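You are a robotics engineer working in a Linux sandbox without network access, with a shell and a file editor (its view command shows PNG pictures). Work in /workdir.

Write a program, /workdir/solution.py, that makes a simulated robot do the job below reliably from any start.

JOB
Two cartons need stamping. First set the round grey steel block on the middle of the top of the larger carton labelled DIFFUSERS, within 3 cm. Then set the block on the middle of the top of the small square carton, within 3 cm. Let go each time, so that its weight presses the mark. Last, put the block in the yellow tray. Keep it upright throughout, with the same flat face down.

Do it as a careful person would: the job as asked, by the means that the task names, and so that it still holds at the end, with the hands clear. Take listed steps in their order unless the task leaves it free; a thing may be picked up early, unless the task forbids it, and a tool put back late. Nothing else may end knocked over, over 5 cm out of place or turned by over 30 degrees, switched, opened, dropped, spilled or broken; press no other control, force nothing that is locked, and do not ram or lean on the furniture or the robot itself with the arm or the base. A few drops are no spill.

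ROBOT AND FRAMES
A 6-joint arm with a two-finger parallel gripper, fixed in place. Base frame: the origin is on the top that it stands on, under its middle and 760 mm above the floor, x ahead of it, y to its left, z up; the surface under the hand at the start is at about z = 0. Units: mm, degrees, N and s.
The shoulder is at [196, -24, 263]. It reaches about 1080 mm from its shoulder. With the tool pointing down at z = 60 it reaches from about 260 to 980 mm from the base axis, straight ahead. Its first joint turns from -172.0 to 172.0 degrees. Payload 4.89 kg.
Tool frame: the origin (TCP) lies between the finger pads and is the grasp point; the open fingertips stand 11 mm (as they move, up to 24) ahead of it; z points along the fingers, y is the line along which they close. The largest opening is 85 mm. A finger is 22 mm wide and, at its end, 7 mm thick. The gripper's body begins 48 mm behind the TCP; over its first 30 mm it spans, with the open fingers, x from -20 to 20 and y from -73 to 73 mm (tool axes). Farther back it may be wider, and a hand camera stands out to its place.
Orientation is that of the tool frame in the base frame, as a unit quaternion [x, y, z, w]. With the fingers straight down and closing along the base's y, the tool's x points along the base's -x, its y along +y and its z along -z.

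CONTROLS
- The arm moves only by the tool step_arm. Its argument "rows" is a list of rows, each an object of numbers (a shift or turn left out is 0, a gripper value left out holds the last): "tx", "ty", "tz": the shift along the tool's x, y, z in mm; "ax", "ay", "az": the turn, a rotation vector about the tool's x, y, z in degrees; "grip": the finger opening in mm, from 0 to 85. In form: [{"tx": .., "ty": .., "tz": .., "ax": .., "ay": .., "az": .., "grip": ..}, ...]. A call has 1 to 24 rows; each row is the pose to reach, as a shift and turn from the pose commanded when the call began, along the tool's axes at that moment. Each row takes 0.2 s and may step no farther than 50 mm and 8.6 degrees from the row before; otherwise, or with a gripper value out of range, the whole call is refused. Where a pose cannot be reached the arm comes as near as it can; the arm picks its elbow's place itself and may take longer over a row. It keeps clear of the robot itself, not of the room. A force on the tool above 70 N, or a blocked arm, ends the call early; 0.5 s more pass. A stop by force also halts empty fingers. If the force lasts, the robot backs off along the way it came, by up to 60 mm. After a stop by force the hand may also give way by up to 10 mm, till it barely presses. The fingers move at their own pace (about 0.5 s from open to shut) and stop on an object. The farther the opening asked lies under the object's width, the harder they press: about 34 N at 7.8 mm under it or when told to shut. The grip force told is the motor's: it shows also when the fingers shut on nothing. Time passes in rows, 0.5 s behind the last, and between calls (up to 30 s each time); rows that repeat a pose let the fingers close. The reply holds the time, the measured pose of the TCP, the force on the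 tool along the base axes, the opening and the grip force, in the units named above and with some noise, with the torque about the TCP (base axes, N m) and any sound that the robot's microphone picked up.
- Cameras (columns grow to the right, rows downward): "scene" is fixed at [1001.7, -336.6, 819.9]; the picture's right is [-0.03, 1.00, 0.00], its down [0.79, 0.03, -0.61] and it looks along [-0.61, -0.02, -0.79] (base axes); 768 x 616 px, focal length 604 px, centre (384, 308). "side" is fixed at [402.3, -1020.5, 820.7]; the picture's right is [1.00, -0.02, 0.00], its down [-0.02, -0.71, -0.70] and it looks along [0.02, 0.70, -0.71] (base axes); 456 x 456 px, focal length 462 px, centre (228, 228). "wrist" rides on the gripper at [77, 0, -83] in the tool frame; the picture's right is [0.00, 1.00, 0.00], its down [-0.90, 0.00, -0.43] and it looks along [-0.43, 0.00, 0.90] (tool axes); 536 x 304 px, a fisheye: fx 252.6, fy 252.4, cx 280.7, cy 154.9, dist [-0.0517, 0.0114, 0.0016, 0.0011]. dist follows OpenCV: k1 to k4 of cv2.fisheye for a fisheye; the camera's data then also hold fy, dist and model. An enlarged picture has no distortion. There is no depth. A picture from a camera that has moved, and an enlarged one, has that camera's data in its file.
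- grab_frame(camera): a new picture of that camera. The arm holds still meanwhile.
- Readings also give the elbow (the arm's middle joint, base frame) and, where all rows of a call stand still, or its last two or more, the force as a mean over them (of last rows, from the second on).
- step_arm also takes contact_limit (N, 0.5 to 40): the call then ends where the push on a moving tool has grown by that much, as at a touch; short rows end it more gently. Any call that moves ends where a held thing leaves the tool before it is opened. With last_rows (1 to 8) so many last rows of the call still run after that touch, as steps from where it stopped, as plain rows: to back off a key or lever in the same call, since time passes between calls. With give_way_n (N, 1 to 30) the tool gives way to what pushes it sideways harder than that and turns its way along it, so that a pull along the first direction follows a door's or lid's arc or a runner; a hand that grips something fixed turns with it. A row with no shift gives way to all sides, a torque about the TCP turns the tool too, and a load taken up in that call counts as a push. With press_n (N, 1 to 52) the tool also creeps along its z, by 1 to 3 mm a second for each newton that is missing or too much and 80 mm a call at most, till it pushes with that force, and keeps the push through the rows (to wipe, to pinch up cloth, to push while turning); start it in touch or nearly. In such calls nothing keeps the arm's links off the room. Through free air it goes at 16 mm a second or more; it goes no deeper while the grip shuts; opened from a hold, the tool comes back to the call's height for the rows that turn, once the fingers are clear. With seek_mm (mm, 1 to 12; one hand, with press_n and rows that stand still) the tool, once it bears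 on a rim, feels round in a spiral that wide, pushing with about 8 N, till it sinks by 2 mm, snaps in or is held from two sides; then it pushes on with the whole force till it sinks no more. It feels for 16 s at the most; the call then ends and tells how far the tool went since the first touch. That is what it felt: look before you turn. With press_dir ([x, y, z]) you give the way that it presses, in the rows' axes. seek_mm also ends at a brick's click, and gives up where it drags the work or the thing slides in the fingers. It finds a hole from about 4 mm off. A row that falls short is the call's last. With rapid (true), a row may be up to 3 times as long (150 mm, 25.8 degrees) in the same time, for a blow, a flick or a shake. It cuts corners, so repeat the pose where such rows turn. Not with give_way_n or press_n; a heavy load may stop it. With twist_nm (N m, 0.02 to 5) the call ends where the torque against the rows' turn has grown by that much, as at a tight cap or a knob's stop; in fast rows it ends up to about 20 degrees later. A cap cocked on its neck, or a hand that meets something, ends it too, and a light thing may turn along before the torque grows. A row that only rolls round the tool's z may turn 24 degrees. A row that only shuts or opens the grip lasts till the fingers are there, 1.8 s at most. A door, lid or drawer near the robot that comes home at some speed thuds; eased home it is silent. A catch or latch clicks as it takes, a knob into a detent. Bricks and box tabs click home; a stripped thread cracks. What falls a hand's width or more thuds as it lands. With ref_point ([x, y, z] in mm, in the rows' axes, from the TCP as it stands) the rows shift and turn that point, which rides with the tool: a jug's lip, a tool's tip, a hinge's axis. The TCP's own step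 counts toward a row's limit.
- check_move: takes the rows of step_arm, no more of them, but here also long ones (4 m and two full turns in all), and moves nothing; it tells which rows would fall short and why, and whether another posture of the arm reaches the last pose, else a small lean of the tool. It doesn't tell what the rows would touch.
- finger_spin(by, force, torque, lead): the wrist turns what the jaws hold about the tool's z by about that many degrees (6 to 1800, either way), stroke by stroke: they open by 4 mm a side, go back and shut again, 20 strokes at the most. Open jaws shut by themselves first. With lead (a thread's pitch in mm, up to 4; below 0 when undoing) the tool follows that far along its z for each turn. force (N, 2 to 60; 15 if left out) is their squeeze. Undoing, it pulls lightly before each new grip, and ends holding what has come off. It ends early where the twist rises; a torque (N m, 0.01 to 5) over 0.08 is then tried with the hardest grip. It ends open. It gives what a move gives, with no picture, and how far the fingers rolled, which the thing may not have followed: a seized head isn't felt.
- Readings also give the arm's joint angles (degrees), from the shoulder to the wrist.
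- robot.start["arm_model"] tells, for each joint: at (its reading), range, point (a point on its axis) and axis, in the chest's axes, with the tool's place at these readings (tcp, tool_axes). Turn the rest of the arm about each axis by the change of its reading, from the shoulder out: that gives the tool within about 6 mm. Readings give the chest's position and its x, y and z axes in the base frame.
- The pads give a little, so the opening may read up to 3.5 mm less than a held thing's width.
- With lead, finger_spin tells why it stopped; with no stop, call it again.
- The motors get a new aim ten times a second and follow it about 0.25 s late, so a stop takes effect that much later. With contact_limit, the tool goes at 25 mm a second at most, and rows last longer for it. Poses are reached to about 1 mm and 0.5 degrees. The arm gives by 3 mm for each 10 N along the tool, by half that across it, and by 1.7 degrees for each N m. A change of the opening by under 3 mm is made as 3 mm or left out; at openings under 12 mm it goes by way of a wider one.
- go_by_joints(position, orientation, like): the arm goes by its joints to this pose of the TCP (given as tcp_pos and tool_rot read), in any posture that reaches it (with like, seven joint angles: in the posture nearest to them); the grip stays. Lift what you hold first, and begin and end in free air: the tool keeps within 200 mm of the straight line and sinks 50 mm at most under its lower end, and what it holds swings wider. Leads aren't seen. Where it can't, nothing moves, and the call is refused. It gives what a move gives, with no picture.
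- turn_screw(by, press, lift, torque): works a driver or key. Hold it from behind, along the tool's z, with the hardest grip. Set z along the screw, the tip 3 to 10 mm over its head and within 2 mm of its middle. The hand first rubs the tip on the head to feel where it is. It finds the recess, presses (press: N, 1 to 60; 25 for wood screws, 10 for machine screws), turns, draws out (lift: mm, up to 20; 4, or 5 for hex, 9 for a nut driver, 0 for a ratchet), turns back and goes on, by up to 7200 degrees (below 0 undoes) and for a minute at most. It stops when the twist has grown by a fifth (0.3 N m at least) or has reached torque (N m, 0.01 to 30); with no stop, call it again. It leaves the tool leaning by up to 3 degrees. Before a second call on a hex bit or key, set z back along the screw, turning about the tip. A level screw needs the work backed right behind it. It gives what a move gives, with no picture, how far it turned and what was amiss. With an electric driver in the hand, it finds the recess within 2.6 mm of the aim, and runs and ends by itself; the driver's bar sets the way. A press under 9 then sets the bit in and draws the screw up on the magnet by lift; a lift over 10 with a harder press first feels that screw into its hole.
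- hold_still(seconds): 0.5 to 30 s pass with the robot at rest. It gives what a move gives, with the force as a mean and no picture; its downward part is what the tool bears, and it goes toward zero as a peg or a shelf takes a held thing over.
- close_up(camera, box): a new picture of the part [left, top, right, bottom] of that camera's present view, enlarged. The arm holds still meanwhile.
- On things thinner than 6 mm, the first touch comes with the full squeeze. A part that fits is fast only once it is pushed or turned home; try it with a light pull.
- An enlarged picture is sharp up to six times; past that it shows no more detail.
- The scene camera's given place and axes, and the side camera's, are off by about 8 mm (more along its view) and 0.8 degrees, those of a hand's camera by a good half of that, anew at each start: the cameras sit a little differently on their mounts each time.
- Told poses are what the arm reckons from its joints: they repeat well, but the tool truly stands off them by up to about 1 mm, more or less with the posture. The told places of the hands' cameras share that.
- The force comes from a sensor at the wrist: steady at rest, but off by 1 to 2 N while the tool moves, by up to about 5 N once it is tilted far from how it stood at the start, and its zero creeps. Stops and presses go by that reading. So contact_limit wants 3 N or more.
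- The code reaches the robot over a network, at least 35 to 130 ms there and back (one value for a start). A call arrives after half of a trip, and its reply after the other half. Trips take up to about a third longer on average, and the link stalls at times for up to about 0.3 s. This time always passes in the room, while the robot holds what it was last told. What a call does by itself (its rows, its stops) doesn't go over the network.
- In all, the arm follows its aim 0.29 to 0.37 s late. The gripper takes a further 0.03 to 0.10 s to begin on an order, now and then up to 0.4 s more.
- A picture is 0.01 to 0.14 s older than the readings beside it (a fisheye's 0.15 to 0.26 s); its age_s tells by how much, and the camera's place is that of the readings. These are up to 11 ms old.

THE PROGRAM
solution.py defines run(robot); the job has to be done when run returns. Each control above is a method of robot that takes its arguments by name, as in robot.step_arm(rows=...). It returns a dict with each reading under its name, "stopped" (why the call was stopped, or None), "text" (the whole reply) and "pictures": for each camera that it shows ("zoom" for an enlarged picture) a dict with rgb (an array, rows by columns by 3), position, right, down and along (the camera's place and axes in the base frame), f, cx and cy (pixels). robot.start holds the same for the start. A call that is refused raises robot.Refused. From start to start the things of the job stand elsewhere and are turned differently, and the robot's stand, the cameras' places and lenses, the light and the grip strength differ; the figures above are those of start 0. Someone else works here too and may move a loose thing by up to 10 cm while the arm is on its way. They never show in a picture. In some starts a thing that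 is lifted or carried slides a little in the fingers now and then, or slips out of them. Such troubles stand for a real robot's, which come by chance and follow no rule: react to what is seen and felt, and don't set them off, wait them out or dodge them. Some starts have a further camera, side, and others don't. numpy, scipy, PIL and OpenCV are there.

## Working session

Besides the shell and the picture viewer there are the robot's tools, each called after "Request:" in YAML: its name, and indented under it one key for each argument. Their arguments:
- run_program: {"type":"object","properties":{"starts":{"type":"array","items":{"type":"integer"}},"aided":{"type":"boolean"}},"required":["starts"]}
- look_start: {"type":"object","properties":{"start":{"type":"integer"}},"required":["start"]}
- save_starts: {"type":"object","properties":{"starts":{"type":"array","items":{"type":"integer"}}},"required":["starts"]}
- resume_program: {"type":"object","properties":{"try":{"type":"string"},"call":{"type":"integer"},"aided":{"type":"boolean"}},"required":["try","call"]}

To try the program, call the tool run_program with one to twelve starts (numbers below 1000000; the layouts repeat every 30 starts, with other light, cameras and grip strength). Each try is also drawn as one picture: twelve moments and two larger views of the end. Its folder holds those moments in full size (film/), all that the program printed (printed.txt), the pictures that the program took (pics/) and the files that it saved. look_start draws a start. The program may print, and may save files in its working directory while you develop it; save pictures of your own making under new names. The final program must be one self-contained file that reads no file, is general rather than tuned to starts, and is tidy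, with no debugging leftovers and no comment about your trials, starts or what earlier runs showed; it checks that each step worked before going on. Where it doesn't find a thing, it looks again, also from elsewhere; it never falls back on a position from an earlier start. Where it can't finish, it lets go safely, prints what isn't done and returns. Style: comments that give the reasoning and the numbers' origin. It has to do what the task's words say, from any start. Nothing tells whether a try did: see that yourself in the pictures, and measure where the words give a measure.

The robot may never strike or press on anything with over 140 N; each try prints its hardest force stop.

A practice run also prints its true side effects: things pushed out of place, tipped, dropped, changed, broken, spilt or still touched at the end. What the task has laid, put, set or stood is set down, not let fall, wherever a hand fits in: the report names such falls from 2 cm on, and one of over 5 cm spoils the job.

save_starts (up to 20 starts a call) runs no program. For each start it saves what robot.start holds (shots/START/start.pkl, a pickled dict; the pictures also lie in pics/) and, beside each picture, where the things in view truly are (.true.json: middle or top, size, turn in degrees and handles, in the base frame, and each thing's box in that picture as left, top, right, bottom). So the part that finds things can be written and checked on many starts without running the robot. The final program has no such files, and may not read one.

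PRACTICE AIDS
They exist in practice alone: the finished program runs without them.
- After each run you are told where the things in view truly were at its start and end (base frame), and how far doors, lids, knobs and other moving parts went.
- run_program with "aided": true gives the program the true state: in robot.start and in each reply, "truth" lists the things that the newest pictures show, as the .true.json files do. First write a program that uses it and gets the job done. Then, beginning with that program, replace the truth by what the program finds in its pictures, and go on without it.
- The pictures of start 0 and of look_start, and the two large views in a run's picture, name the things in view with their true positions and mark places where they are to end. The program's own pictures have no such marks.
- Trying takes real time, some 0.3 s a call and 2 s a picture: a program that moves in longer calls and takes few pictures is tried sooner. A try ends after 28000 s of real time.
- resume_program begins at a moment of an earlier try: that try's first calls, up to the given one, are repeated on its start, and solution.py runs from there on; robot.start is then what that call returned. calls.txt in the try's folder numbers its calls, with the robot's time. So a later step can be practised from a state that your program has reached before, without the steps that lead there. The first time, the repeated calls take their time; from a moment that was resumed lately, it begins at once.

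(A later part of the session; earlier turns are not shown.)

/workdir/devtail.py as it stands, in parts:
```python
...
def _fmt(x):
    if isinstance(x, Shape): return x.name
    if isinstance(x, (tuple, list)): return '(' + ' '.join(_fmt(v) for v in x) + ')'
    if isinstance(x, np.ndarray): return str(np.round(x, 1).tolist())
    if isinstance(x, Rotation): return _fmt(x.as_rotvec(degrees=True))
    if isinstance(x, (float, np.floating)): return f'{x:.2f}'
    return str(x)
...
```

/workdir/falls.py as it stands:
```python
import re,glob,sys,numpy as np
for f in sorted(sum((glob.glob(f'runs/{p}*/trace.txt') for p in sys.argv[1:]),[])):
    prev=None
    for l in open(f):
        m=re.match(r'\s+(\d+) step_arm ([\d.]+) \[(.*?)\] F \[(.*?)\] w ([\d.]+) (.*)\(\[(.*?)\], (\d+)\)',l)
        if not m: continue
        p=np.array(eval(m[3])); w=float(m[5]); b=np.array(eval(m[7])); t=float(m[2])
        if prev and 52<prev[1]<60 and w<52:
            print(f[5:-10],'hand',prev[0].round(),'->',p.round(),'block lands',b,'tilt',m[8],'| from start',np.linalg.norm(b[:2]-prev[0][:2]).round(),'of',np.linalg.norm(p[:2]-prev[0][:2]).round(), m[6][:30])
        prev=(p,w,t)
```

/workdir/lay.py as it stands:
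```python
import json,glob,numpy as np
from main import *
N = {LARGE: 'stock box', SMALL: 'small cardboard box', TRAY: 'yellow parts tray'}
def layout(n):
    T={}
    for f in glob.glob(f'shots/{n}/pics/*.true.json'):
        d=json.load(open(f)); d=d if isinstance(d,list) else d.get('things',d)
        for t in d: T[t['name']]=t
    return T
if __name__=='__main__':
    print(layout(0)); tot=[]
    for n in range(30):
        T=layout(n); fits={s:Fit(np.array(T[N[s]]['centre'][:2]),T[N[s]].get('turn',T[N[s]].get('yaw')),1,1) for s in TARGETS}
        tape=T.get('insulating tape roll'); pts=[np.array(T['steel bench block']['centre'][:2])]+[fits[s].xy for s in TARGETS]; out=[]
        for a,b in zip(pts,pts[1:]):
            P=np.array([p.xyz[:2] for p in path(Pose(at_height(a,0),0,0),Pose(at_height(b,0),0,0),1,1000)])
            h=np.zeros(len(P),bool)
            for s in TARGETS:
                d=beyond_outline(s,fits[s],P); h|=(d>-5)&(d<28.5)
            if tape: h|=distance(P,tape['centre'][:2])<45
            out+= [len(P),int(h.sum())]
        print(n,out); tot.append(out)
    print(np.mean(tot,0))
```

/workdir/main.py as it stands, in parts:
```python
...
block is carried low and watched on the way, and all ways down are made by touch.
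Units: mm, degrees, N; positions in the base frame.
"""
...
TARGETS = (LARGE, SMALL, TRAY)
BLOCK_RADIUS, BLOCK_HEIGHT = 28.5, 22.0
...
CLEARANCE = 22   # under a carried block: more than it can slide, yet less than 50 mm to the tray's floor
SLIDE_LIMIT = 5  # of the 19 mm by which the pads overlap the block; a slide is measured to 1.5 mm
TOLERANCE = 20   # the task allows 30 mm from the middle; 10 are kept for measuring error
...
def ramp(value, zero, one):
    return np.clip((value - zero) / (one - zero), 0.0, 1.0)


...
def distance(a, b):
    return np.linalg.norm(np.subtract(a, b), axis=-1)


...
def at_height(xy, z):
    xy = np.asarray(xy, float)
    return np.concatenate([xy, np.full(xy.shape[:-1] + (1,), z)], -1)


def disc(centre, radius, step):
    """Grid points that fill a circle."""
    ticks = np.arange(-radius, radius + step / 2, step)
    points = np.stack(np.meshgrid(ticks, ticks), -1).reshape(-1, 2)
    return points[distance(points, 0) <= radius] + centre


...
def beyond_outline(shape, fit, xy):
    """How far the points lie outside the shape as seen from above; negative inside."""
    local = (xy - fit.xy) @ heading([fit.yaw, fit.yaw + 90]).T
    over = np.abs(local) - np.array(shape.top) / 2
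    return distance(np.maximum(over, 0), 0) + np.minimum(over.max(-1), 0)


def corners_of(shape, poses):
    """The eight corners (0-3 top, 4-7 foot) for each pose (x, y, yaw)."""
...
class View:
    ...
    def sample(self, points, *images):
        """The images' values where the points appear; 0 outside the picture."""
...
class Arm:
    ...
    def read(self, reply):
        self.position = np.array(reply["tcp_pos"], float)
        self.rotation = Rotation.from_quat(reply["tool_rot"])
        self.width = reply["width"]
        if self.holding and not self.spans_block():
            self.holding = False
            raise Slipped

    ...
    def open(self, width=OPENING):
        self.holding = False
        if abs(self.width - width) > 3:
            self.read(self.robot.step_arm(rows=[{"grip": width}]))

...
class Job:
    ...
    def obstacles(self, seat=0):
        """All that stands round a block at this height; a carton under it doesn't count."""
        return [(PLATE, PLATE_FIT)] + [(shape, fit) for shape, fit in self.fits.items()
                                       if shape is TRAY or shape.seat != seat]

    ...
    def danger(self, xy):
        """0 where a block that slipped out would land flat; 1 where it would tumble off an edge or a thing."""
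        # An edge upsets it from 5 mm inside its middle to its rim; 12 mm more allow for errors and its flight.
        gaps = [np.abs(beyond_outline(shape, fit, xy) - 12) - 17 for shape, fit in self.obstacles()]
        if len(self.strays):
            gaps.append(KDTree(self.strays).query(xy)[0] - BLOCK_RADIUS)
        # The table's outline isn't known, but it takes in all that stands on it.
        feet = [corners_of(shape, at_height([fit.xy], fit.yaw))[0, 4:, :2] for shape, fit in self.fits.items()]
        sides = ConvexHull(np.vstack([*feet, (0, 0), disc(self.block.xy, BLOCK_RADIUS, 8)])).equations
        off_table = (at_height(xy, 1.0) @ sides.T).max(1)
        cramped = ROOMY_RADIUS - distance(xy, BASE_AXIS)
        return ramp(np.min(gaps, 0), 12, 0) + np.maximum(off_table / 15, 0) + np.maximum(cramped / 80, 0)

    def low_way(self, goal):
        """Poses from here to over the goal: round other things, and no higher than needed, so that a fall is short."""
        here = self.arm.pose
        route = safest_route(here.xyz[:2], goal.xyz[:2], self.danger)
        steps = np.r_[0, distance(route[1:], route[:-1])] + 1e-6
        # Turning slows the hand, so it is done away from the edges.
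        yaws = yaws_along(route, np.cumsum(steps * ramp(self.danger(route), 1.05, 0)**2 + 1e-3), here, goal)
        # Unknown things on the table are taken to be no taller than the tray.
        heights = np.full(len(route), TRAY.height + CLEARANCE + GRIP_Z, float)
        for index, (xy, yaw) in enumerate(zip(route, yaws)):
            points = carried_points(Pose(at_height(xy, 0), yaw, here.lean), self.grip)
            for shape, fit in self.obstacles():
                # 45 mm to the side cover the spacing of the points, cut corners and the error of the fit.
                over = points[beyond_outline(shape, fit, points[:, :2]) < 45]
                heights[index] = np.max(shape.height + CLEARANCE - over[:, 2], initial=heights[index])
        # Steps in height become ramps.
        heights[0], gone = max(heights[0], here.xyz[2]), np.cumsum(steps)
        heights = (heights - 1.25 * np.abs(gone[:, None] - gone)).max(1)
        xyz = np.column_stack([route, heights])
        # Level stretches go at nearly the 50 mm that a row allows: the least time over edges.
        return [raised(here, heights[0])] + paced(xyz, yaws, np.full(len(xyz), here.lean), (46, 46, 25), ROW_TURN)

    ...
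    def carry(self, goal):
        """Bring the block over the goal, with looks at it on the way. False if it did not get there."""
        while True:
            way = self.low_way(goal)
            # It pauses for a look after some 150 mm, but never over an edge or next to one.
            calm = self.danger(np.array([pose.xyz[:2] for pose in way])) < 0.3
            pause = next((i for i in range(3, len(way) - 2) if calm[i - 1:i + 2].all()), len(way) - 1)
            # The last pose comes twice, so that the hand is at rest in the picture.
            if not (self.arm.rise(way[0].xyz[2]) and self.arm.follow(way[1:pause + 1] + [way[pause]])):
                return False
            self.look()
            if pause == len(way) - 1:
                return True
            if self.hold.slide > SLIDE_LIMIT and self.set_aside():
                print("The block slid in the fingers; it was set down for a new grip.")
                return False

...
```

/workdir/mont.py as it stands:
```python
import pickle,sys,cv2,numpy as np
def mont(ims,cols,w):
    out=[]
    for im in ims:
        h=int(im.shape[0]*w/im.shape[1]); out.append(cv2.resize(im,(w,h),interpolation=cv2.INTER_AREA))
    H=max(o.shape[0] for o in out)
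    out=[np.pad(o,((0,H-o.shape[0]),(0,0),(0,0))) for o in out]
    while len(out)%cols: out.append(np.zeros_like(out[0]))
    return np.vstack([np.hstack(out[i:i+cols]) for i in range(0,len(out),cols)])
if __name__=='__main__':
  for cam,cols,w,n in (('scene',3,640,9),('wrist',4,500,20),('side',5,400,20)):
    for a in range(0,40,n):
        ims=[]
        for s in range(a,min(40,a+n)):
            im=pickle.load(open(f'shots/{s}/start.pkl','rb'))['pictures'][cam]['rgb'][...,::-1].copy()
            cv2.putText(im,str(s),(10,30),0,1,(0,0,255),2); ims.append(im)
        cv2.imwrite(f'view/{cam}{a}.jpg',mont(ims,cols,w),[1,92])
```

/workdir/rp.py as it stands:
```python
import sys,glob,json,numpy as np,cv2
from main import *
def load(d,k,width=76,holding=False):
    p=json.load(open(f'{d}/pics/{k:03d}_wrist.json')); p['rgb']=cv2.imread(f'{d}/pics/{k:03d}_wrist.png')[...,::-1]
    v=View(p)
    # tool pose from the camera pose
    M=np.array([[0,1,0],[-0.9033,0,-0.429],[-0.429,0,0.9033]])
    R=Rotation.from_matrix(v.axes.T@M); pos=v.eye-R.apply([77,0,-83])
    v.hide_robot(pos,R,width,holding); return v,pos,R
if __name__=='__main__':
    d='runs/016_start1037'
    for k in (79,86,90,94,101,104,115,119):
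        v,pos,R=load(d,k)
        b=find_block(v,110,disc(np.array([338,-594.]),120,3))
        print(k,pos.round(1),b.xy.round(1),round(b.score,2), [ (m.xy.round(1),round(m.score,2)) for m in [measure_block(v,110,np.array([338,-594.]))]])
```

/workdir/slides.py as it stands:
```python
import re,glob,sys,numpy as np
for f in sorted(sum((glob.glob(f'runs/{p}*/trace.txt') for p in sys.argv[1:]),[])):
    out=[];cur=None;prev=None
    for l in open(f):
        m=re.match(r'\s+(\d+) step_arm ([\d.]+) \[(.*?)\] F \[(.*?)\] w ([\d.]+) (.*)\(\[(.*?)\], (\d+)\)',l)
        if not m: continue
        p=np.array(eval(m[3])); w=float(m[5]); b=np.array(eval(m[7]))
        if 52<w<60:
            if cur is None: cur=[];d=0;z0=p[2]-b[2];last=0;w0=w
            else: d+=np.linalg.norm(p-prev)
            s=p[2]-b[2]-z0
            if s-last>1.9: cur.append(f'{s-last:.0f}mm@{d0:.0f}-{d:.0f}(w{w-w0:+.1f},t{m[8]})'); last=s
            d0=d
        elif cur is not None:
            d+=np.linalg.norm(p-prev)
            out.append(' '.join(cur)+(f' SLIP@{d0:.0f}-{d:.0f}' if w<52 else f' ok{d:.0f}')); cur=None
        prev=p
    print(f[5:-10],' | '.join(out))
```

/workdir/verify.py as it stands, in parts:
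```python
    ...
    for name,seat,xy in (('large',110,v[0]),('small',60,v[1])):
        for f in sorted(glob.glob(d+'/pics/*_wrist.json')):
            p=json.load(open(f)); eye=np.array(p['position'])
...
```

View /workdir/view/a.jpg

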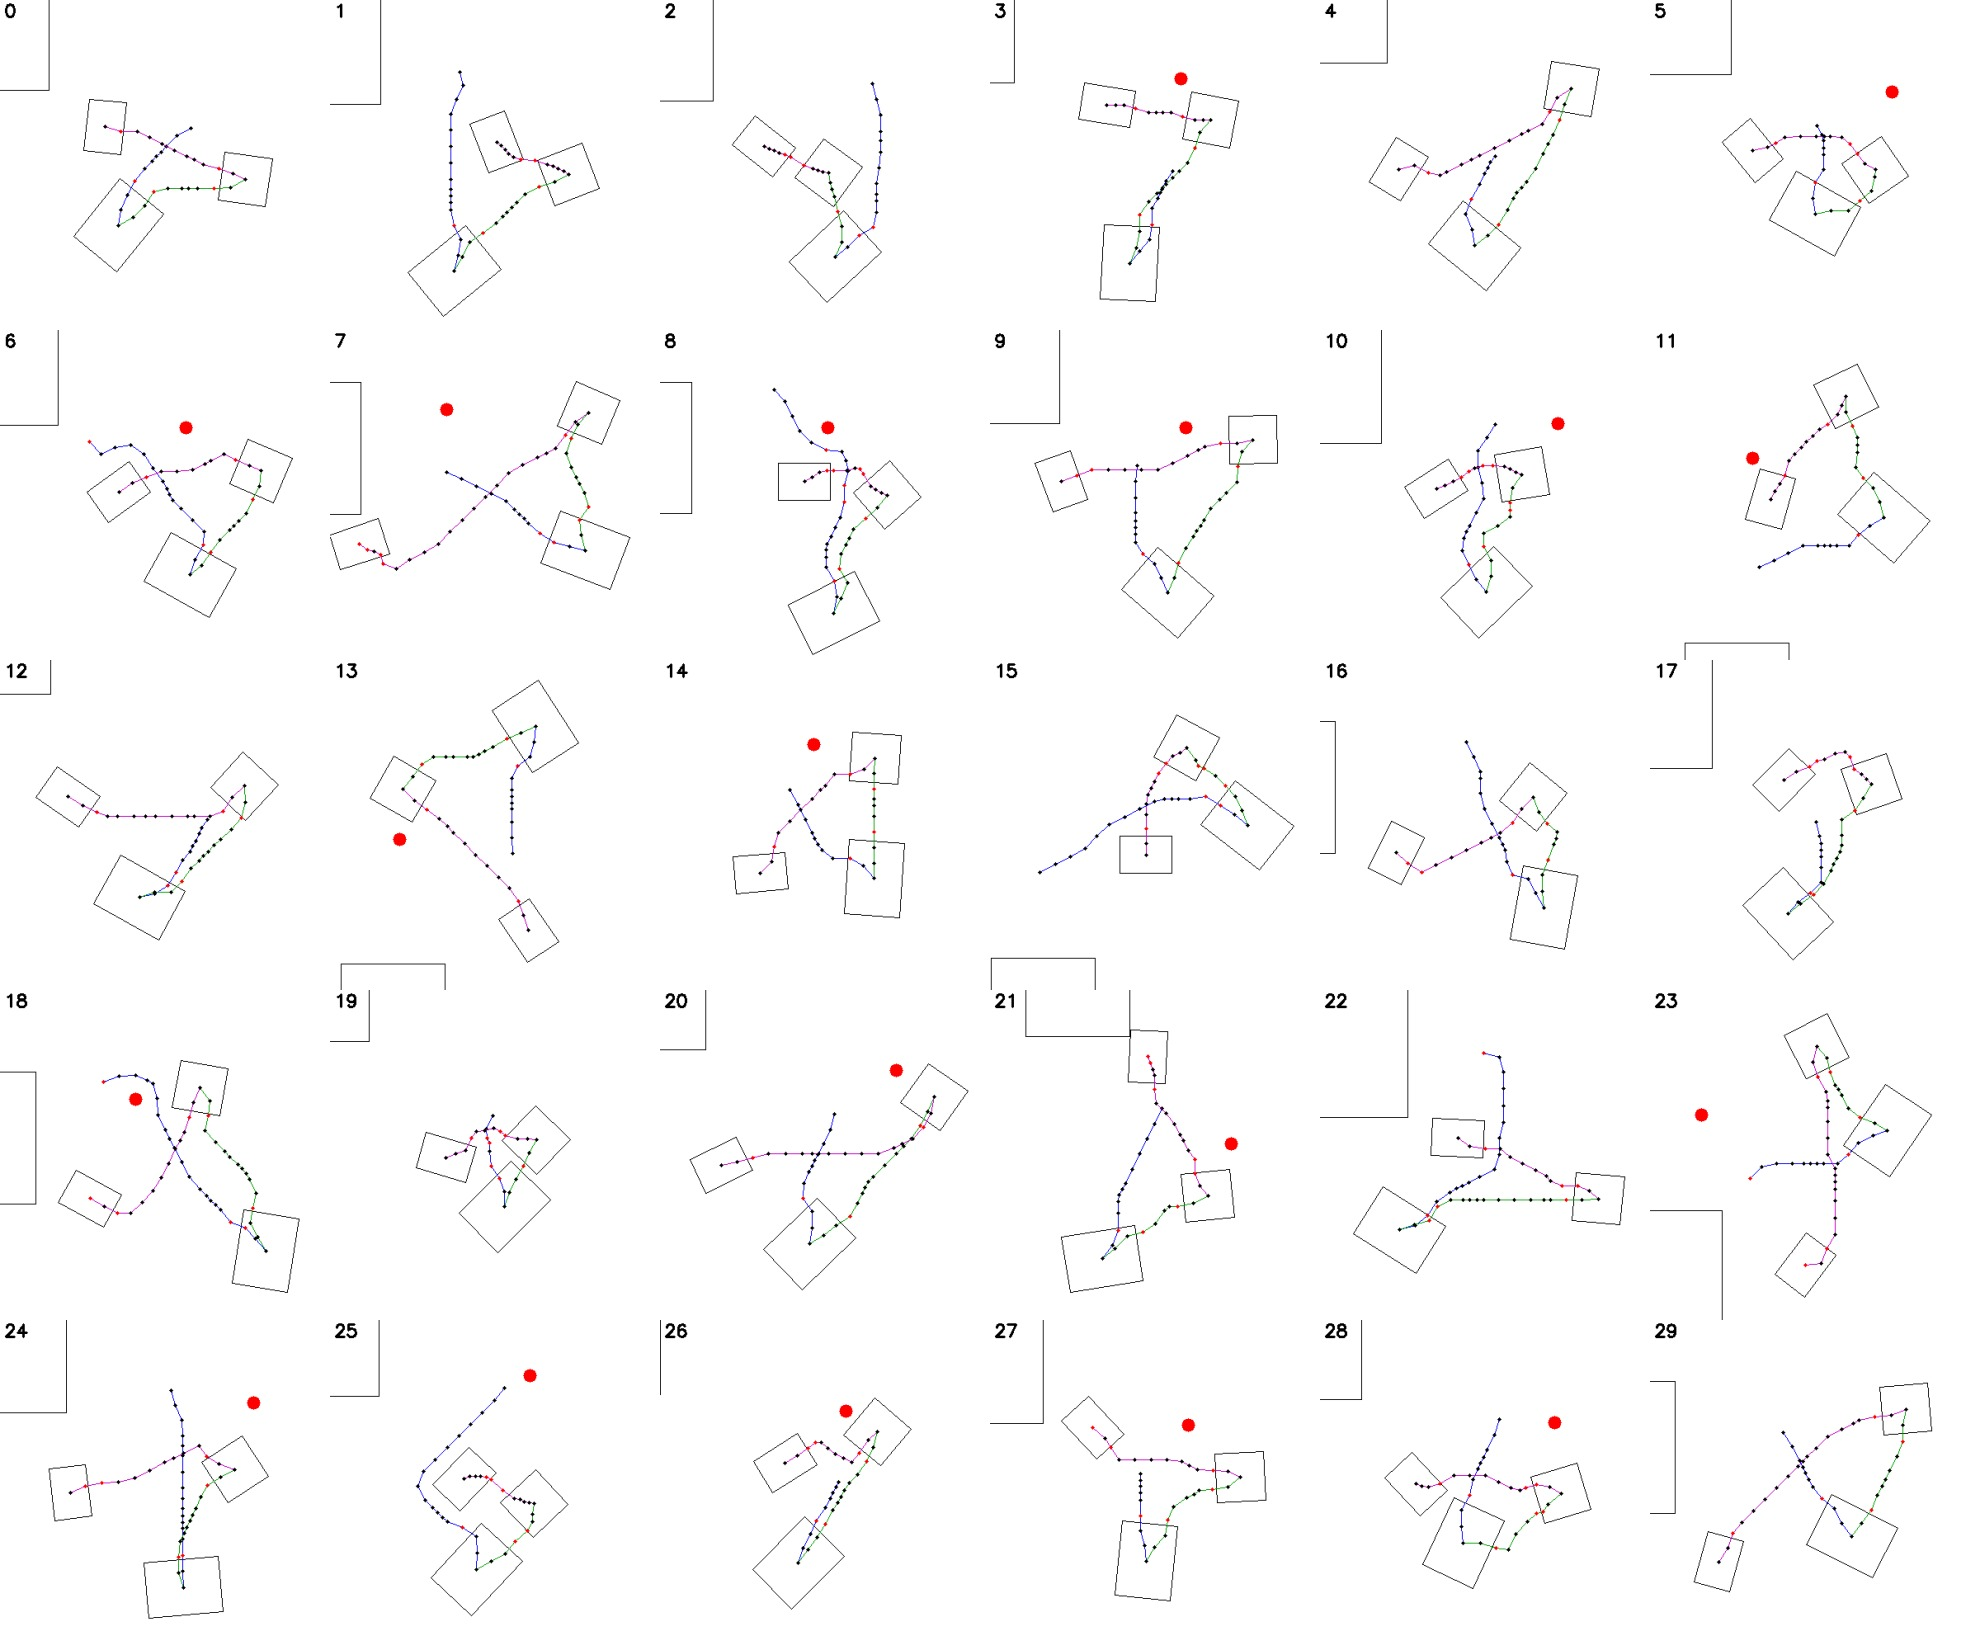

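```bash
cd /workdir && python3 - <<'EOF'
s=open('main.py').read()
def rep(a,b):
    global s
    assert s.count(a)==1,(s.count(a),a)
    s=s.replace(a,b)
rep('''        # An edge upsets it from 5 mm inside its middle to its rim; 12 mm more allow for errors and its flight.
        gaps = [np.abs(beyond_outline(shape, fit, xy) - 12) - 17 for shape, fit in self.obstacles()]
        if len(self.strays):
            gaps.append(KDTree(self.strays).query(xy)[0] - BLOCK_RADIUS)
''','''        # An edge upsets the block while its middle is between 5 mm inside and one radius outside.
        gaps = [np.abs(beyond_outline(shape, fit, xy) - 12) - 17 for shape, fit in self.obstacles()]
        if len(self.strays):
            gaps.append(KDTree(self.strays).query(xy)[0] - BLOCK_RADIUS)
        # It fades with the gap: errors are within 10 mm, and a falling block flies on by up to 40.
        tumbling = np.interp(np.min(gaps, 0), (0, 10, 40), (1, 0.15, 0))
''')
rep('''        return ramp(np.min(gaps, 0), 12, 0) + np.maximum''','''        return tumbling + np.maximum''')
rep('''np.cumsum(steps * ramp(self.danger(route), 1.05, 0)**2 + 1e-3), here, goal)''','''np.cumsum(steps * np.where(self.danger(route) < CALM, 1, 0.01)), here, goal)''')
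rep('''for pose in way])) < 0.3''','''for pose in way])) < CALM''')
rep('''        steps = np.r_[0, distance(route[1:], route[:-1])] + 1e-6
''','''        steps = np.r_[0, distance(route[1:], route[:-1])]
''')
rep('''SLIDE_LIMIT = 5 ''','''CALM = 0.3       # danger below this means 8 mm or more between the block and any edge that could upset it
SLIDE_LIMIT = 5 ''')
open('main.py','w').write(s)
EOF
OMP_NUM_THREADS=1 python3 routes.py | tail -2
cat > strays.py <<'EOF'
import re
from lay import *
from rp import load
from mont import mont
ims=[]
for d in sorted(glob.glob('runs/01[567]_*')):
    n=int(d[-4:])%30; T=layout(n); S=np.empty((0,2))
    for f in sorted(glob.glob(d+'/pics/*_wrist.json'))[1:]:
        p=json.load(open(f))
        if p['position'][2]<228: continue
        v,pos,R=load(d,int(f.split('/')[-1][:3])); spots=disc(pos[:2],320,5)
        red,seen=v.sample(at_height(spots,12),v.colours['red'],v.visible); S=np.vstack([S,spots[red*seen>.8]])
    c=np.mean([T[N[s]]['centre'][:2] for s in TARGETS],0); px=lambda p:((np.array(p)-c)*[0.4,-0.4]+200).astype(np.int32)
    im=np.full((400,400,3),255,np.uint8)
    for s in TARGETS: cv2.polylines(im,[px(corners_of(s,np.array([[*T[N[s]]['centre'][:2],T[N[s]]['yaw']]]))[0,:4,:2])],True,(0,0,0),1)
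    for p in S: cv2.circle(im,tuple(map(int,px(p))),1,(0,0,255),-1)
    cv2.putText(im,f'{n} {len(S)}',(5,20),0,.7,(0,0,0),2); ims.append(im)
cv2.imwrite('view/a.jpg',mont(ims,6,270),[1,92])
EOF
OMP_NUM_THREADS=1 python3 strays.py
```

```text
[4.3343e+02 3.5870e+01 1.7000e-01 3.8433e+02 6.4400e+01 3.1000e-01
 4.2280e+02 6.6970e+01 3.7000e-01]
```

View /workdir/view/a.jpg

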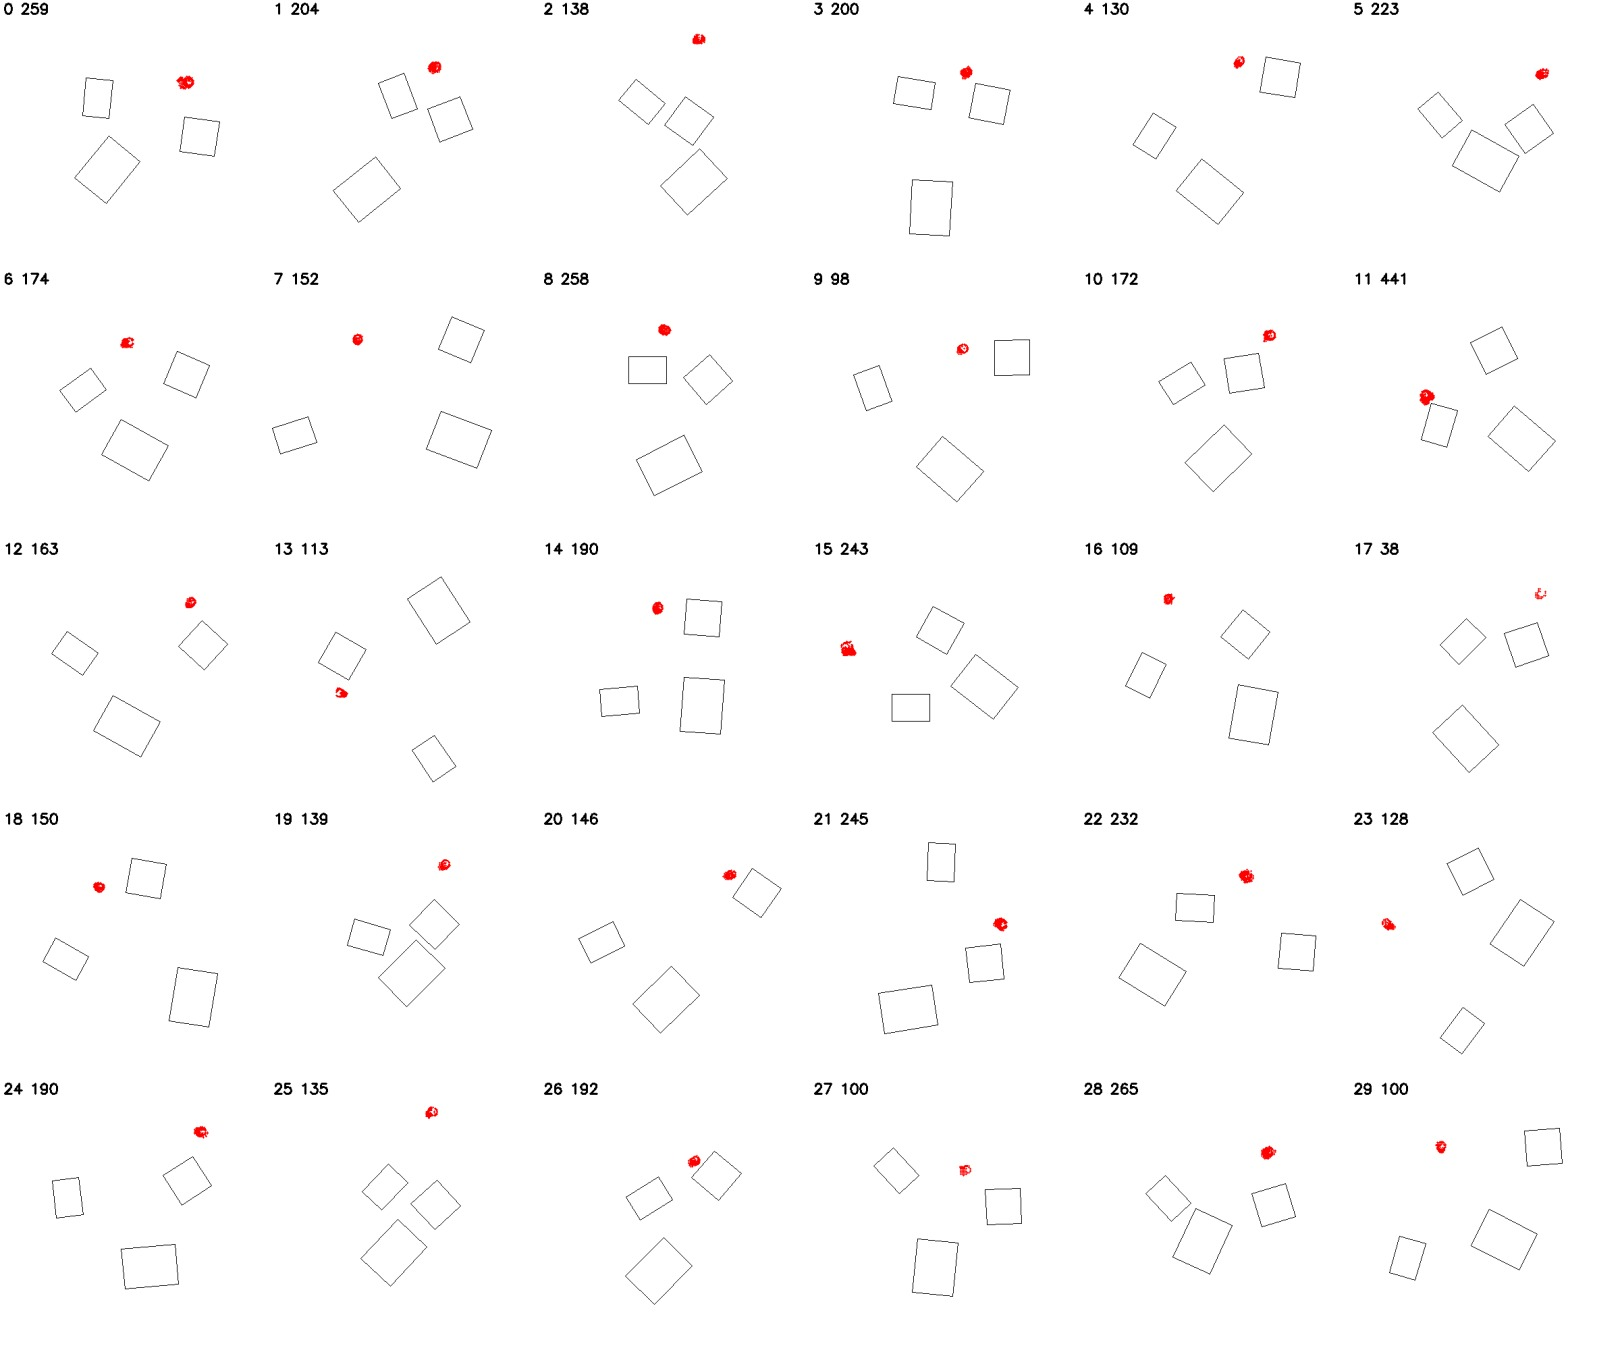

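```bash
cd /workdir && python3 - <<'EOF'
s=open('main.py').read()
a='''        steps = np.r_[0, distance(route[1:], route[:-1])]
'''
assert a in s
s=s.replace(a,'''        steps = np.r_[0, distance(route[1:], route[:-1]) + 1e-6]
''')
open('main.py','w').write(s)
EOF
sed -i 's/^    if isinstance(x, Shape): return x.name/    if isinstance(x, Shape): return x.name\n    if isinstance(x, View): return ""/' devtail.py; cat main.py devtail.py > solution.py
```

```text
(no output)
```

Request:
run_program:
  starts: [1037,1031,1036,1042,1026,1027,1041,1043,1028,1039,1025,1022]
  aided: true

```text
start 1037: the program ran to its end; ended at 131 s after 142 calls; force stops 0; side effects: none; picture: runs/020_start1037/film.png
truly, at the start (base frame, mm): steel bench block middle [419.0, -347.0, 11.0], turned -144.0 degrees; stock box middle [344.0, -595.0, 55.0], turned -47.0 degrees; small cardboard box middle [569.0, -246.0, 30.0], turned 19.0 degrees; yellow parts tray middle [333.0, -234.0, 14.0], turned 45.0 degrees
truly, at the end (base frame, mm): steel bench block middle [329.0, -234.0, 15.0], turned -179.0 degrees; stock box middle [344.0, -595.0, 55.0], turned -47.0 degrees; small cardboard box middle [569.0, -246.0, 30.0], turned 19.0 degrees; yellow parts tray middle [333.0, -234.0, 14.0], turned 45.0 degrees; insulating tape roll middle [620.0, -73.0, 9.0], turned 135.0 degrees
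The block was set down and let go: large carton.
The block was set down and let go: small carton.
The block was set down and let go: yellow tray.

start 1031: the program ran to its end; ended at 161 s after 165 calls; force stops 0; side effects: none; picture: runs/020_start1031/film.png
truly, at the start (base frame, mm): steel bench block middle [60.0, 357.0, 11.0], turned -46.0 degrees; stock box middle [394.0, 491.0, 55.0], turned 139.0 degrees; small cardboard box middle [294.0, 817.0, 30.0], turned -64.0 degrees; yellow parts tray middle [90.0, 540.0, 14.0], turned 74.0 degrees
truly, at the end (base frame, mm): steel bench block middle [92.0, 540.0, 15.0], turned 31.0 degrees; stock box middle [395.0, 491.0, 55.0], turned 139.0 degrees; small cardboard box middle [294.0, 818.0, 30.0], turned -64.0 degrees; yellow parts tray middle [90.0, 540.0, 14.0], turned 74.0 degrees; insulating tape roll middle [42.0, 651.0, 9.0], turned -135.0 degrees
The block slipped out of the fingers.
The block slipped out of the fingers.
The block was set down and let go: large carton.
The block was set down and let go: small carton.
The block was set down and let go: yellow tray.

start 1036: the program ran to its end; ended at 127 s after 130 calls; force stops 0; side effects: none; picture: runs/020_start1036/film.png
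truly, at the start (base frame, mm): steel bench block middle [493.0, 96.0, 11.0], turned 157.0 degrees; stock box middle [702.0, -349.0, 55.0], turned -100.0 degrees; small cardboard box middle [673.0, -51.0, 30.0], turned 141.0 degrees; yellow parts tray middle [304.0, -202.0, 14.0], turned -116.0 degrees
truly, at the end (base frame, mm): steel bench block middle [299.0, -202.0, 15.0], turned 115.0 degrees; stock box middle [702.0, -349.0, 55.0], turned -100.0 degrees; small cardboard box middle [673.0, -51.0, 30.0], turned 141.0 degrees; yellow parts tray middle [304.0, -202.0, 14.0], turned -116.0 degrees; insulating tape roll middle [393.0, 80.0, 9.0], turned -180.0 degrees
The block was set down and let go: large carton.
The block was set down and let go: small carton.
The block was set down and let go: yellow tray.

start 1042: the program ran to its end; ended at 121 s after 119 calls; force stops 0; side effects: bench block tipped; bench block was dropped, not set down; steel bench block was let fall 8 cm into its place; picture: runs/020_start1042/film.png
truly, at the start (base frame, mm): steel bench block middle [344.0, -28.0, 11.0], turned 82.0 degrees; stock box middle [117.0, -505.0, 55.0], turned 148.0 degrees; small cardboard box middle [652.0, -421.0, 30.0], turned 175.0 degrees; yellow parts tray middle [274.0, -258.0, 14.0], turned -3.0 degrees; insulating tape roll middle [462.0, -137.0, 9.0], turned 135.0 degrees
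truly, at the end (base frame, mm): steel bench block middle [507.0, -427.0, 11.0], turned 139.0 degrees; stock box middle [117.0, -505.0, 55.0], turned 148.0 degrees; small cardboard box middle [663.0, -421.0, 30.0], turned 177.0 degrees; yellow parts tray middle [274.0, -258.0, 14.0], turned -3.0 degrees; insulating tape roll middle [462.0, -137.0, 9.0], turned 135.0 degrees
The block was set down and let go: large carton.
The block slipped out of the fingers.
The block slipped out of the fingers.
Stopped: the block has fallen on its other face. Not done: small carton, yellow tray.

start 1026: the program ran to its end; ended at 148 s after 149 calls; force stops 0; side effects: none; picture: runs/020_start1026/film.png
truly, at the start (base frame, mm): steel bench block middle [226.0, -247.0, 11.0], turned 53.0 degrees; stock box middle [496.0, -606.0, 55.0], turned -29.0 degrees; small cardboard box middle [687.0, -326.0, 30.0], turned 67.0 degrees; yellow parts tray middle [304.0, -383.0, 14.0], turned 36.0 degrees; insulating tape roll middle [484.0, -209.0, 9.0], turned 135.0 degrees
truly, at the end (base frame, mm): steel bench block middle [304.0, -384.0, 15.0], turned 59.0 degrees; stock box middle [496.0, -606.0, 55.0], turned -29.0 degrees; small cardboard box middle [687.0, -326.0, 30.0], turned 67.0 degrees; yellow parts tray middle [304.0, -384.0, 14.0], turned 36.0 degrees; insulating tape roll middle [484.0, -209.0, 9.0], turned 135.0 degrees
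The block was set down and let go: large carton.
The block was set down and let go: small carton.
The block slid in the fingers; it was set down for a new grip.
The block was set down and let go: yellow tray.

start 1027: the program ran to its end; ended at 172 s after 163 calls; force stops 0; side effects: none; picture: runs/020_start1027/film.png
truly, at the start (base frame, mm): steel bench block middle [370.0, -89.0, 11.0], turned -43.0 degrees; stock box middle [744.0, -299.0, 55.0], turned -21.0 degrees; small cardboard box middle [753.0, 71.0, 30.0], turned 67.0 degrees; yellow parts tray middle [135.0, -283.0, 14.0], turned -162.0 degrees
truly, at the end (base frame, mm): steel bench block middle [138.0, -286.0, 15.0], turned 148.0 degrees; stock box middle [744.0, -299.0, 55.0], turned -21.0 degrees; small cardboard box middle [753.0, 71.0, 30.0], turned 67.0 degrees; yellow parts tray middle [135.0, -283.0, 14.0], turned -162.0 degrees
The block was set down and let go: large carton.
The block was set down and let go: small carton.
The block slipped out of the fingers.
The block was set down and let go: yellow tray.

start 1041: the program ran to its end; ended at 190 s after 177 calls; force stops 0; side effects: none; picture: runs/020_start1041/film.png
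truly, at the start (base frame, mm): steel bench block middle [225.0, -396.0, 11.0], turned -10.0 degrees; stock box middle [65.0, -800.0, 55.0], turned -171.0 degrees; small cardboard box middle [349.0, -630.0, 30.0], turned -84.0 degrees; yellow parts tray middle [188.0, -256.0, 14.0], turned -92.0 degrees; insulating tape roll middle [413.0, -490.0, 9.0], turned 90.0 degrees
truly, at the end (base frame, mm): steel bench block middle [187.0, -255.0, 15.0], turned 77.0 degrees; stock box middle [65.0, -800.0, 55.0], turned -171.0 degrees; small cardboard box middle [349.0, -630.0, 30.0], turned -84.0 degrees; yellow parts tray middle [188.0, -256.0, 14.0], turned -92.0 degrees; insulating tape roll middle [413.0, -490.0, 9.0], turned 90.0 degrees
The block slipped out of the fingers.
The block was set down and let go: large carton.
The block was set down and let go: small carton.
The block slipped out of the fingers.
The block was set down and let go: yellow tray.

start 1043: the program ran to its end; ended at 152 s after 149 calls; force stops 0; side effects: none; picture: runs/020_start1043/film.png
truly, at the start (base frame, mm): steel bench block middle [216.0, 241.0, 11.0], turned -127.0 degrees; stock box middle [585.0, 369.0, 55.0], turned -124.0 degrees; small cardboard box middle [394.0, 596.0, 30.0], turned -63.0 degrees; yellow parts tray middle [363.0, 7.0, 14.0], turned -127.0 degrees
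truly, at the end (base frame, mm): steel bench block middle [364.0, 5.0, 15.0], turned 132.0 degrees; stock box middle [586.0, 369.0, 55.0], turned -124.0 degrees; small cardboard box middle [394.0, 596.0, 30.0], turned -63.0 degrees; yellow parts tray middle [363.0, 7.0, 14.0], turned -127.0 degrees
The block was set down and let go: large carton.
The block was set down and let go: small carton.
The block was set down and let go: yellow tray.

start 1028: the program ran to its end; ended at 174 s after 167 calls; force stops 0; side effects: none; picture: runs/020_start1028/film.png
truly, at the start (base frame, mm): steel bench block middle [363.0, 131.0, 11.0], turned 167.0 degrees; stock box middle [523.0, -470.0, 55.0], turned 27.0 degrees; small cardboard box middle [667.0, -152.0, 30.0], turned -138.0 degrees; yellow parts tray middle [444.0, -116.0, 14.0], turned 0.0 degrees; insulating tape roll middle [507.0, 30.0, 9.0], turned 135.0 degrees
truly, at the end (base frame, mm): steel bench block middle [444.0, -116.0, 15.0], turned 66.0 degrees; stock box middle [523.0, -470.0, 55.0], turned 27.0 degrees; small cardboard box middle [667.0, -152.0, 30.0], turned -139.0 degrees; yellow parts tray middle [444.0, -116.0, 14.0], turned 0.0 degrees; insulating tape roll middle [507.0, 30.0, 9.0], turned 135.0 degrees
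The block slipped out of the fingers.
The block was set down and let go: large carton.
The block slipped out of the fingers.
The block was set down and let go: small carton.
The block was set down and let go: yellow tray.

start 1039: the program ran to its end; ended at 121 s after 116 calls; force stops 0; side effects: none; picture: runs/020_start1039/film.png
truly, at the start (base frame, mm): steel bench block middle [474.0, -402.0, 11.0], turned -65.0 degrees; stock box middle [506.0, -648.0, 55.0], turned -135.0 degrees; small cardboard box middle [591.0, -468.0, 30.0], turned 46.0 degrees; yellow parts tray middle [348.0, -515.0, 14.0], turned -16.0 degrees
truly, at the end (base frame, mm): steel bench block middle [349.0, -514.0, 15.0], turned -110.0 degrees; stock box middle [506.0, -648.0, 55.0], turned -135.0 degrees; small cardboard box middle [591.0, -468.0, 30.0], turned 46.0 degrees; yellow parts tray middle [348.0, -515.0, 14.0], turned -16.0 degrees; insulating tape roll middle [634.0, -238.0, 9.0], turned 135.0 degrees
The block was set down and let go: large carton.
The block was set down and let go: small carton.
The block was set down and let go: yellow tray.

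start 1025: the program ran to its end; ended at 126 s after 123 calls; force stops 0; side effects: none; picture: runs/020_start1025/film.png
truly, at the start (base frame, mm): steel bench block middle [370.0, -339.0, 11.0], turned -128.0 degrees; stock box middle [365.0, -576.0, 55.0], turned 151.0 degrees; small cardboard box middle [527.0, -458.0, 30.0], turned 35.0 degrees; yellow parts tray middle [197.0, -406.0, 14.0], turned -50.0 degrees; insulating tape roll middle [573.0, -247.0, 9.0], turned 135.0 degrees
truly, at the end (base frame, mm): steel bench block middle [196.0, -406.0, 15.0], turned 138.0 degrees; stock box middle [365.0, -576.0, 55.0], turned 151.0 degrees; small cardboard box middle [528.0, -458.0, 30.0], turned 35.0 degrees; yellow parts tray middle [197.0, -406.0, 14.0], turned -50.0 degrees
The block was set down and let go: large carton.
The block was set down and let go: small carton.
The block was set down and let go: yellow tray.

start 1022: the program ran to its end; ended at 132 s after 151 calls; force stops 0; side effects: none; picture: runs/020_start1022/film.png
truly, at the start (base frame, mm): steel bench block middle [568.0, -156.0, 11.0], turned -48.0 degrees; stock box middle [468.0, -621.0, 55.0], turned -137.0 degrees; small cardboard box middle [451.0, -395.0, 30.0], turned 144.0 degrees; yellow parts tray middle [277.0, -324.0, 14.0], turned -39.0 degrees; insulating tape roll middle [489.0, -93.0, 9.0], turned 135.0 degrees
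truly, at the end (base frame, mm): steel bench block middle [276.0, -324.0, 15.0], turned -154.0 degrees; stock box middle [468.0, -621.0, 55.0], turned -137.0 degrees; small cardboard box middle [451.0, -395.0, 30.0], turned 144.0 degrees; yellow parts tray middle [277.0, -324.0, 14.0], turned -39.0 degrees; insulating tape roll middle [489.0, -93.0, 9.0], turned 135.0 degrees
The block was set down and let go: large carton.
The block slipped out of the fingers.
The block was set down and let go: small carton.
The block was set down and let go: yellow tray.
```

```bash
cd /workdir && python3 falls.py 020; python3 slides.py 020; grep -h rests_on runs/020*/trace.txt | awk '{print $NF}' | sort -n | tail -3; tail -42 runs/020_start1042/trace.txt | cut -c1-170
```

```text
020_start1022 hand [ 467. -625.  154.] -> [ 460. -446.  140.] block lands [ 485. -550.  120.] tilt 0 | from start 77.0 of 180.0 stopped in row 6: the held thi
020_start1027 hand [ 361. -222.   73.] -> [ 281. -269.   73.] block lands [ 291. -264.   11.] tilt 0 | from start 82.0 of 93.0 stopped in row 4: the held thi
020_start1028 hand [533. -27.  73.] -> [572. -78. 105.] block lands [574. -50.  11.] tilt 0 | from start 47.0 of 65.0 stopped in row 4: the held thi
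020_start1028 hand [ 525. -472.  133.] -> [ 525. -472.  156.] block lands [ 524. -471.  121.] tilt 0 | from start 1.0 of 1.0 stopped in row 1: the held thi
020_start1031 hand [ 60. 355.  23.] -> [ 61. 355.  73.] block lands [ 32. 351.  11.] tilt 0 | from start 29.0 of 0.0 stopped in row 3: the held thi
020_start1031 hand [ 32. 350.  24.] -> [ 32. 350.  73.] block lands [ 32. 351.  11.] tilt 0 | from start 1.0 of 0.0 stopped in row 2: the held thi
020_start1041 hand [  97. -614.   78.] -> [  97. -614.  104.] block lands [  97. -614.   11.] tilt 0 | from start 0.0 of 0.0 stopped in row 2: the held thi
020_start1041 hand [ 349. -629.  104.] -> [ 296. -481.   90.] block lands [ 297. -481.   11.] tilt 0 | from start 157.0 of 157.0 stopped in row 6: the held thi
020_start1042 hand [ 358. -506.   82.] -> [ 472. -450.   74.] block lands [ 472. -450.   11.] tilt 0 | from start 127.0 of 127.0 stopped in row 4: the held thi
020_start1042 hand [ 472. -450.   73.] -> [ 658. -420.  105.] block lands [ 507. -427.   11.] tilt 180 | from start 42.0 of 188.0 stopped in row 6: the held thi
020_start1022  ok599 |  SLIP@20-200 |  ok206 | 6mm@195-221(w-0.8,t0) ok260
020_start1025  ok355 |  ok263 |  ok456
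020_start1026  ok623 |  ok385 | 11mm@21-160(w-1.3,t1) ok215 | 2mm@330-366(w-0.3,t0) ok373
020_start1027 2mm@284-496(w-0.4,t0) ok518 |  ok419 |  SLIP@525-618 | 2mm@79-215(w-0.4,t0) ok285
020_start1028  SLIP@300-373 | 6mm@348-522(w-1.3,t1) ok538 |  SLIP@0-22 | 3mm@202-406(w-0.3,t0) ok424 |  ok305
020_start1031  SLIP@0-50 |  SLIP@0-50 |  ok474 |  ok411 |  ok423
020_start1036 5mm@49-178(w-0.3,t0) ok630 |  ok399 |  ok495
020_start1037  ok493 |  ok532 |  ok307
020_start1039  ok360 |  ok275 |  ok368
020_start1041  SLIP@302-328 |  ok297 |  ok386 |  SLIP@20-178 | 6mm@320-431(w-0.3,t2) ok435
020_start1042 6mm@526-743(w-0.7,t0) ok761 |  SLIP@316-443 |  SLIP@49-240
020_start1043  ok511 |  ok355 | 2mm@554-704(w-1.0,t0) ok748
6.08
6.40
10.20
block_near (7) -> ([116.6, -504.7] 110 1.00 )  ERR [-0.8, 0.6]
   80 step_arm 84.9 [115.9, -504.4, 149.5] F [0.4, -0.4, -0.4] w 75.9  ([116.0, -504.0, 120.0], 0)
   81 step_arm 86.2 [117.2, -505.0, 133.1] F [0.6, 0.1, 0.7] w 75.9  ([116.0, -504.0, 120.0], 0)
     look 82 cal 
block_near (7) -> ([116.6, -504.7] 110 1.00 )  ERR [-0.8, 0.6]
   83 step_arm 88.3 [117.1, -504.7, 133.6] F [0.6, 1.8, 2.7] w 56.0  ([117.0, -503.0, 121.0], 0)
     look 84 cal 
plan_placing (small carton) -> ([657.8, -423.0, 83.0] -35.28 0) 
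   86 step_arm 89.5 [117.4, -504.9, 154.2] F [0.6, 0.0, -3.8] w 56.0  ([117.0, -504.0, 141.0], 0)
   87 step_arm 91.4 [306.4, -531.6, 136.9] F [-0.2, 0.0, -4.4] w 56.0  ([306.0, -530.0, 124.0], 1)
     look 88 cal small e13 s0.54 slide -0.5
   89 step_arm 92.6 [306.4, -531.8, 150.8] F [0.4, 0.3, -4.5] w 56.0  ([306.0, -531.0, 138.0], 0)
   90 step_arm 94.1 [357.6, -505.8, 82.2] F [0.1, -0.4, -4.7] w 56.0  ([357.0, -505.0, 69.0], 1)
     look 91 cal small e13 s0.54 slide -0.5
   92 step_arm 95.9 [471.8, -450.4, 73.8] F [0.3, -0.6, -0.4] w 9.4 stopped in row 4: the held thing left the too ([472.0, -450.0, 11.0], 0)
   93 step_arm 97.6 [471.7, -450.2, 190.3] F [0.0, 0.7, 0.5] w 0.0  ([472.0, -450.0, 11.0], 0)
   94 step_arm 98.9 [471.7, -450.3, 190.3] F [0.2, 0.4, 0.4] w 76.3  ([472.0, -450.0, 11.0], 0)
   96 step_arm 100.2 [471.4, -450.4, 274.4] F [0.8, 0.5, -0.2] w 76.3  ([472.0, -450.0, 11.0], 0)
     look 97 cal small e5 s0.71 
locate_block () -> None ([472.6, -450.2] 0 1.00 ) ERR [-0.6, 0.3]
plan_placing (small carton) -> ([656.8, -420.0, 83.0] -35.14 0) 
plan_picking (small carton) -> (-47.49 0 0 76) 
   101 step_arm 102.4 [473.2, -449.6, 190.1] F [0.0, 0.0, 0.7] w 76.3  ([472.0, -450.0, 11.0], 0)
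   102 step_arm 103.5 [472.5, -450.0, 149.9] F [0.1, 0.4, 0.2] w 76.3  ([472.0, -450.0, 11.0], 0)
   103 step_arm 107.4 [472.7, -451.0, 68.4] F [0.7, -0.2, 0.4] w 76.3  ([472.0, -450.0, 11.0], 0)
     look 104 cal 
block_near (7) -> ([472.5, -450.0] 0 0.96 )  ERR [-0.4, 0.4]
   105 step_arm 110.1 [472.5, -450.1, 23.3] F [0.3, 0.1, -0.3] w 76.3  ([472.0, -450.0, 11.0], 0)
     look 106 cal 
block_near (7) -> ([472.5, -450.0] 0 0.96 )  ERR [-0.4, 0.4]
   107 step_arm 112.0 [472.6, -450.0, 23.5] F [0.2, 0.0, 0.0] w 56.0  ([472.0, -450.0, 11.0], 0)
     look 108 cal 
plan_placing (small carton) -> ([656.8, -420.0, 83.0] -35.14 0) 
   110 step_arm 113.4 [472.1, -450.0, 72.8] F [0.3, -0.3, -4.7] w 56.0  ([471.0, -449.0, 60.0], 0)
   111 step_arm 115.2 [657.5, -420.1, 105.3] F [-0.1, 0.5, 0.1] w 0.0 stopped in row 6: the held thing left the too ([507.0, -427.0, 11.0], 180)
   112 step_arm 116.7 [656.6, -420.3, 190.2] F [0.3, 0.1, -0.2] w 0.0  ([507.0, -427.0, 11.0], 180)
   113 step_arm 118.2 [656.6, -420.4, 190.1] F [0.3, -0.2, -0.2] w 76.3  ([507.0, -427.0, 11.0], 180)
   115 step_arm 119.1 [656.9, -420.5, 220.5] F [0.1, -0.5, -0.7] w 76.3  ([507.0, -427.0, 11.0], 180)
     look 116 cal small e1 s0.86 
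   118 step_arm 121.2 [504.6, -428.2, 219.2] F [0.0, -0.3, 0.0] w 76.3  ([507.0, -427.0, 11.0], 180)
     look 119 cal small e2 s0.69 
locate_block () -> None ([506.0, -426.7] 0 0.86 ) ERR [0.9, -0.4]
```

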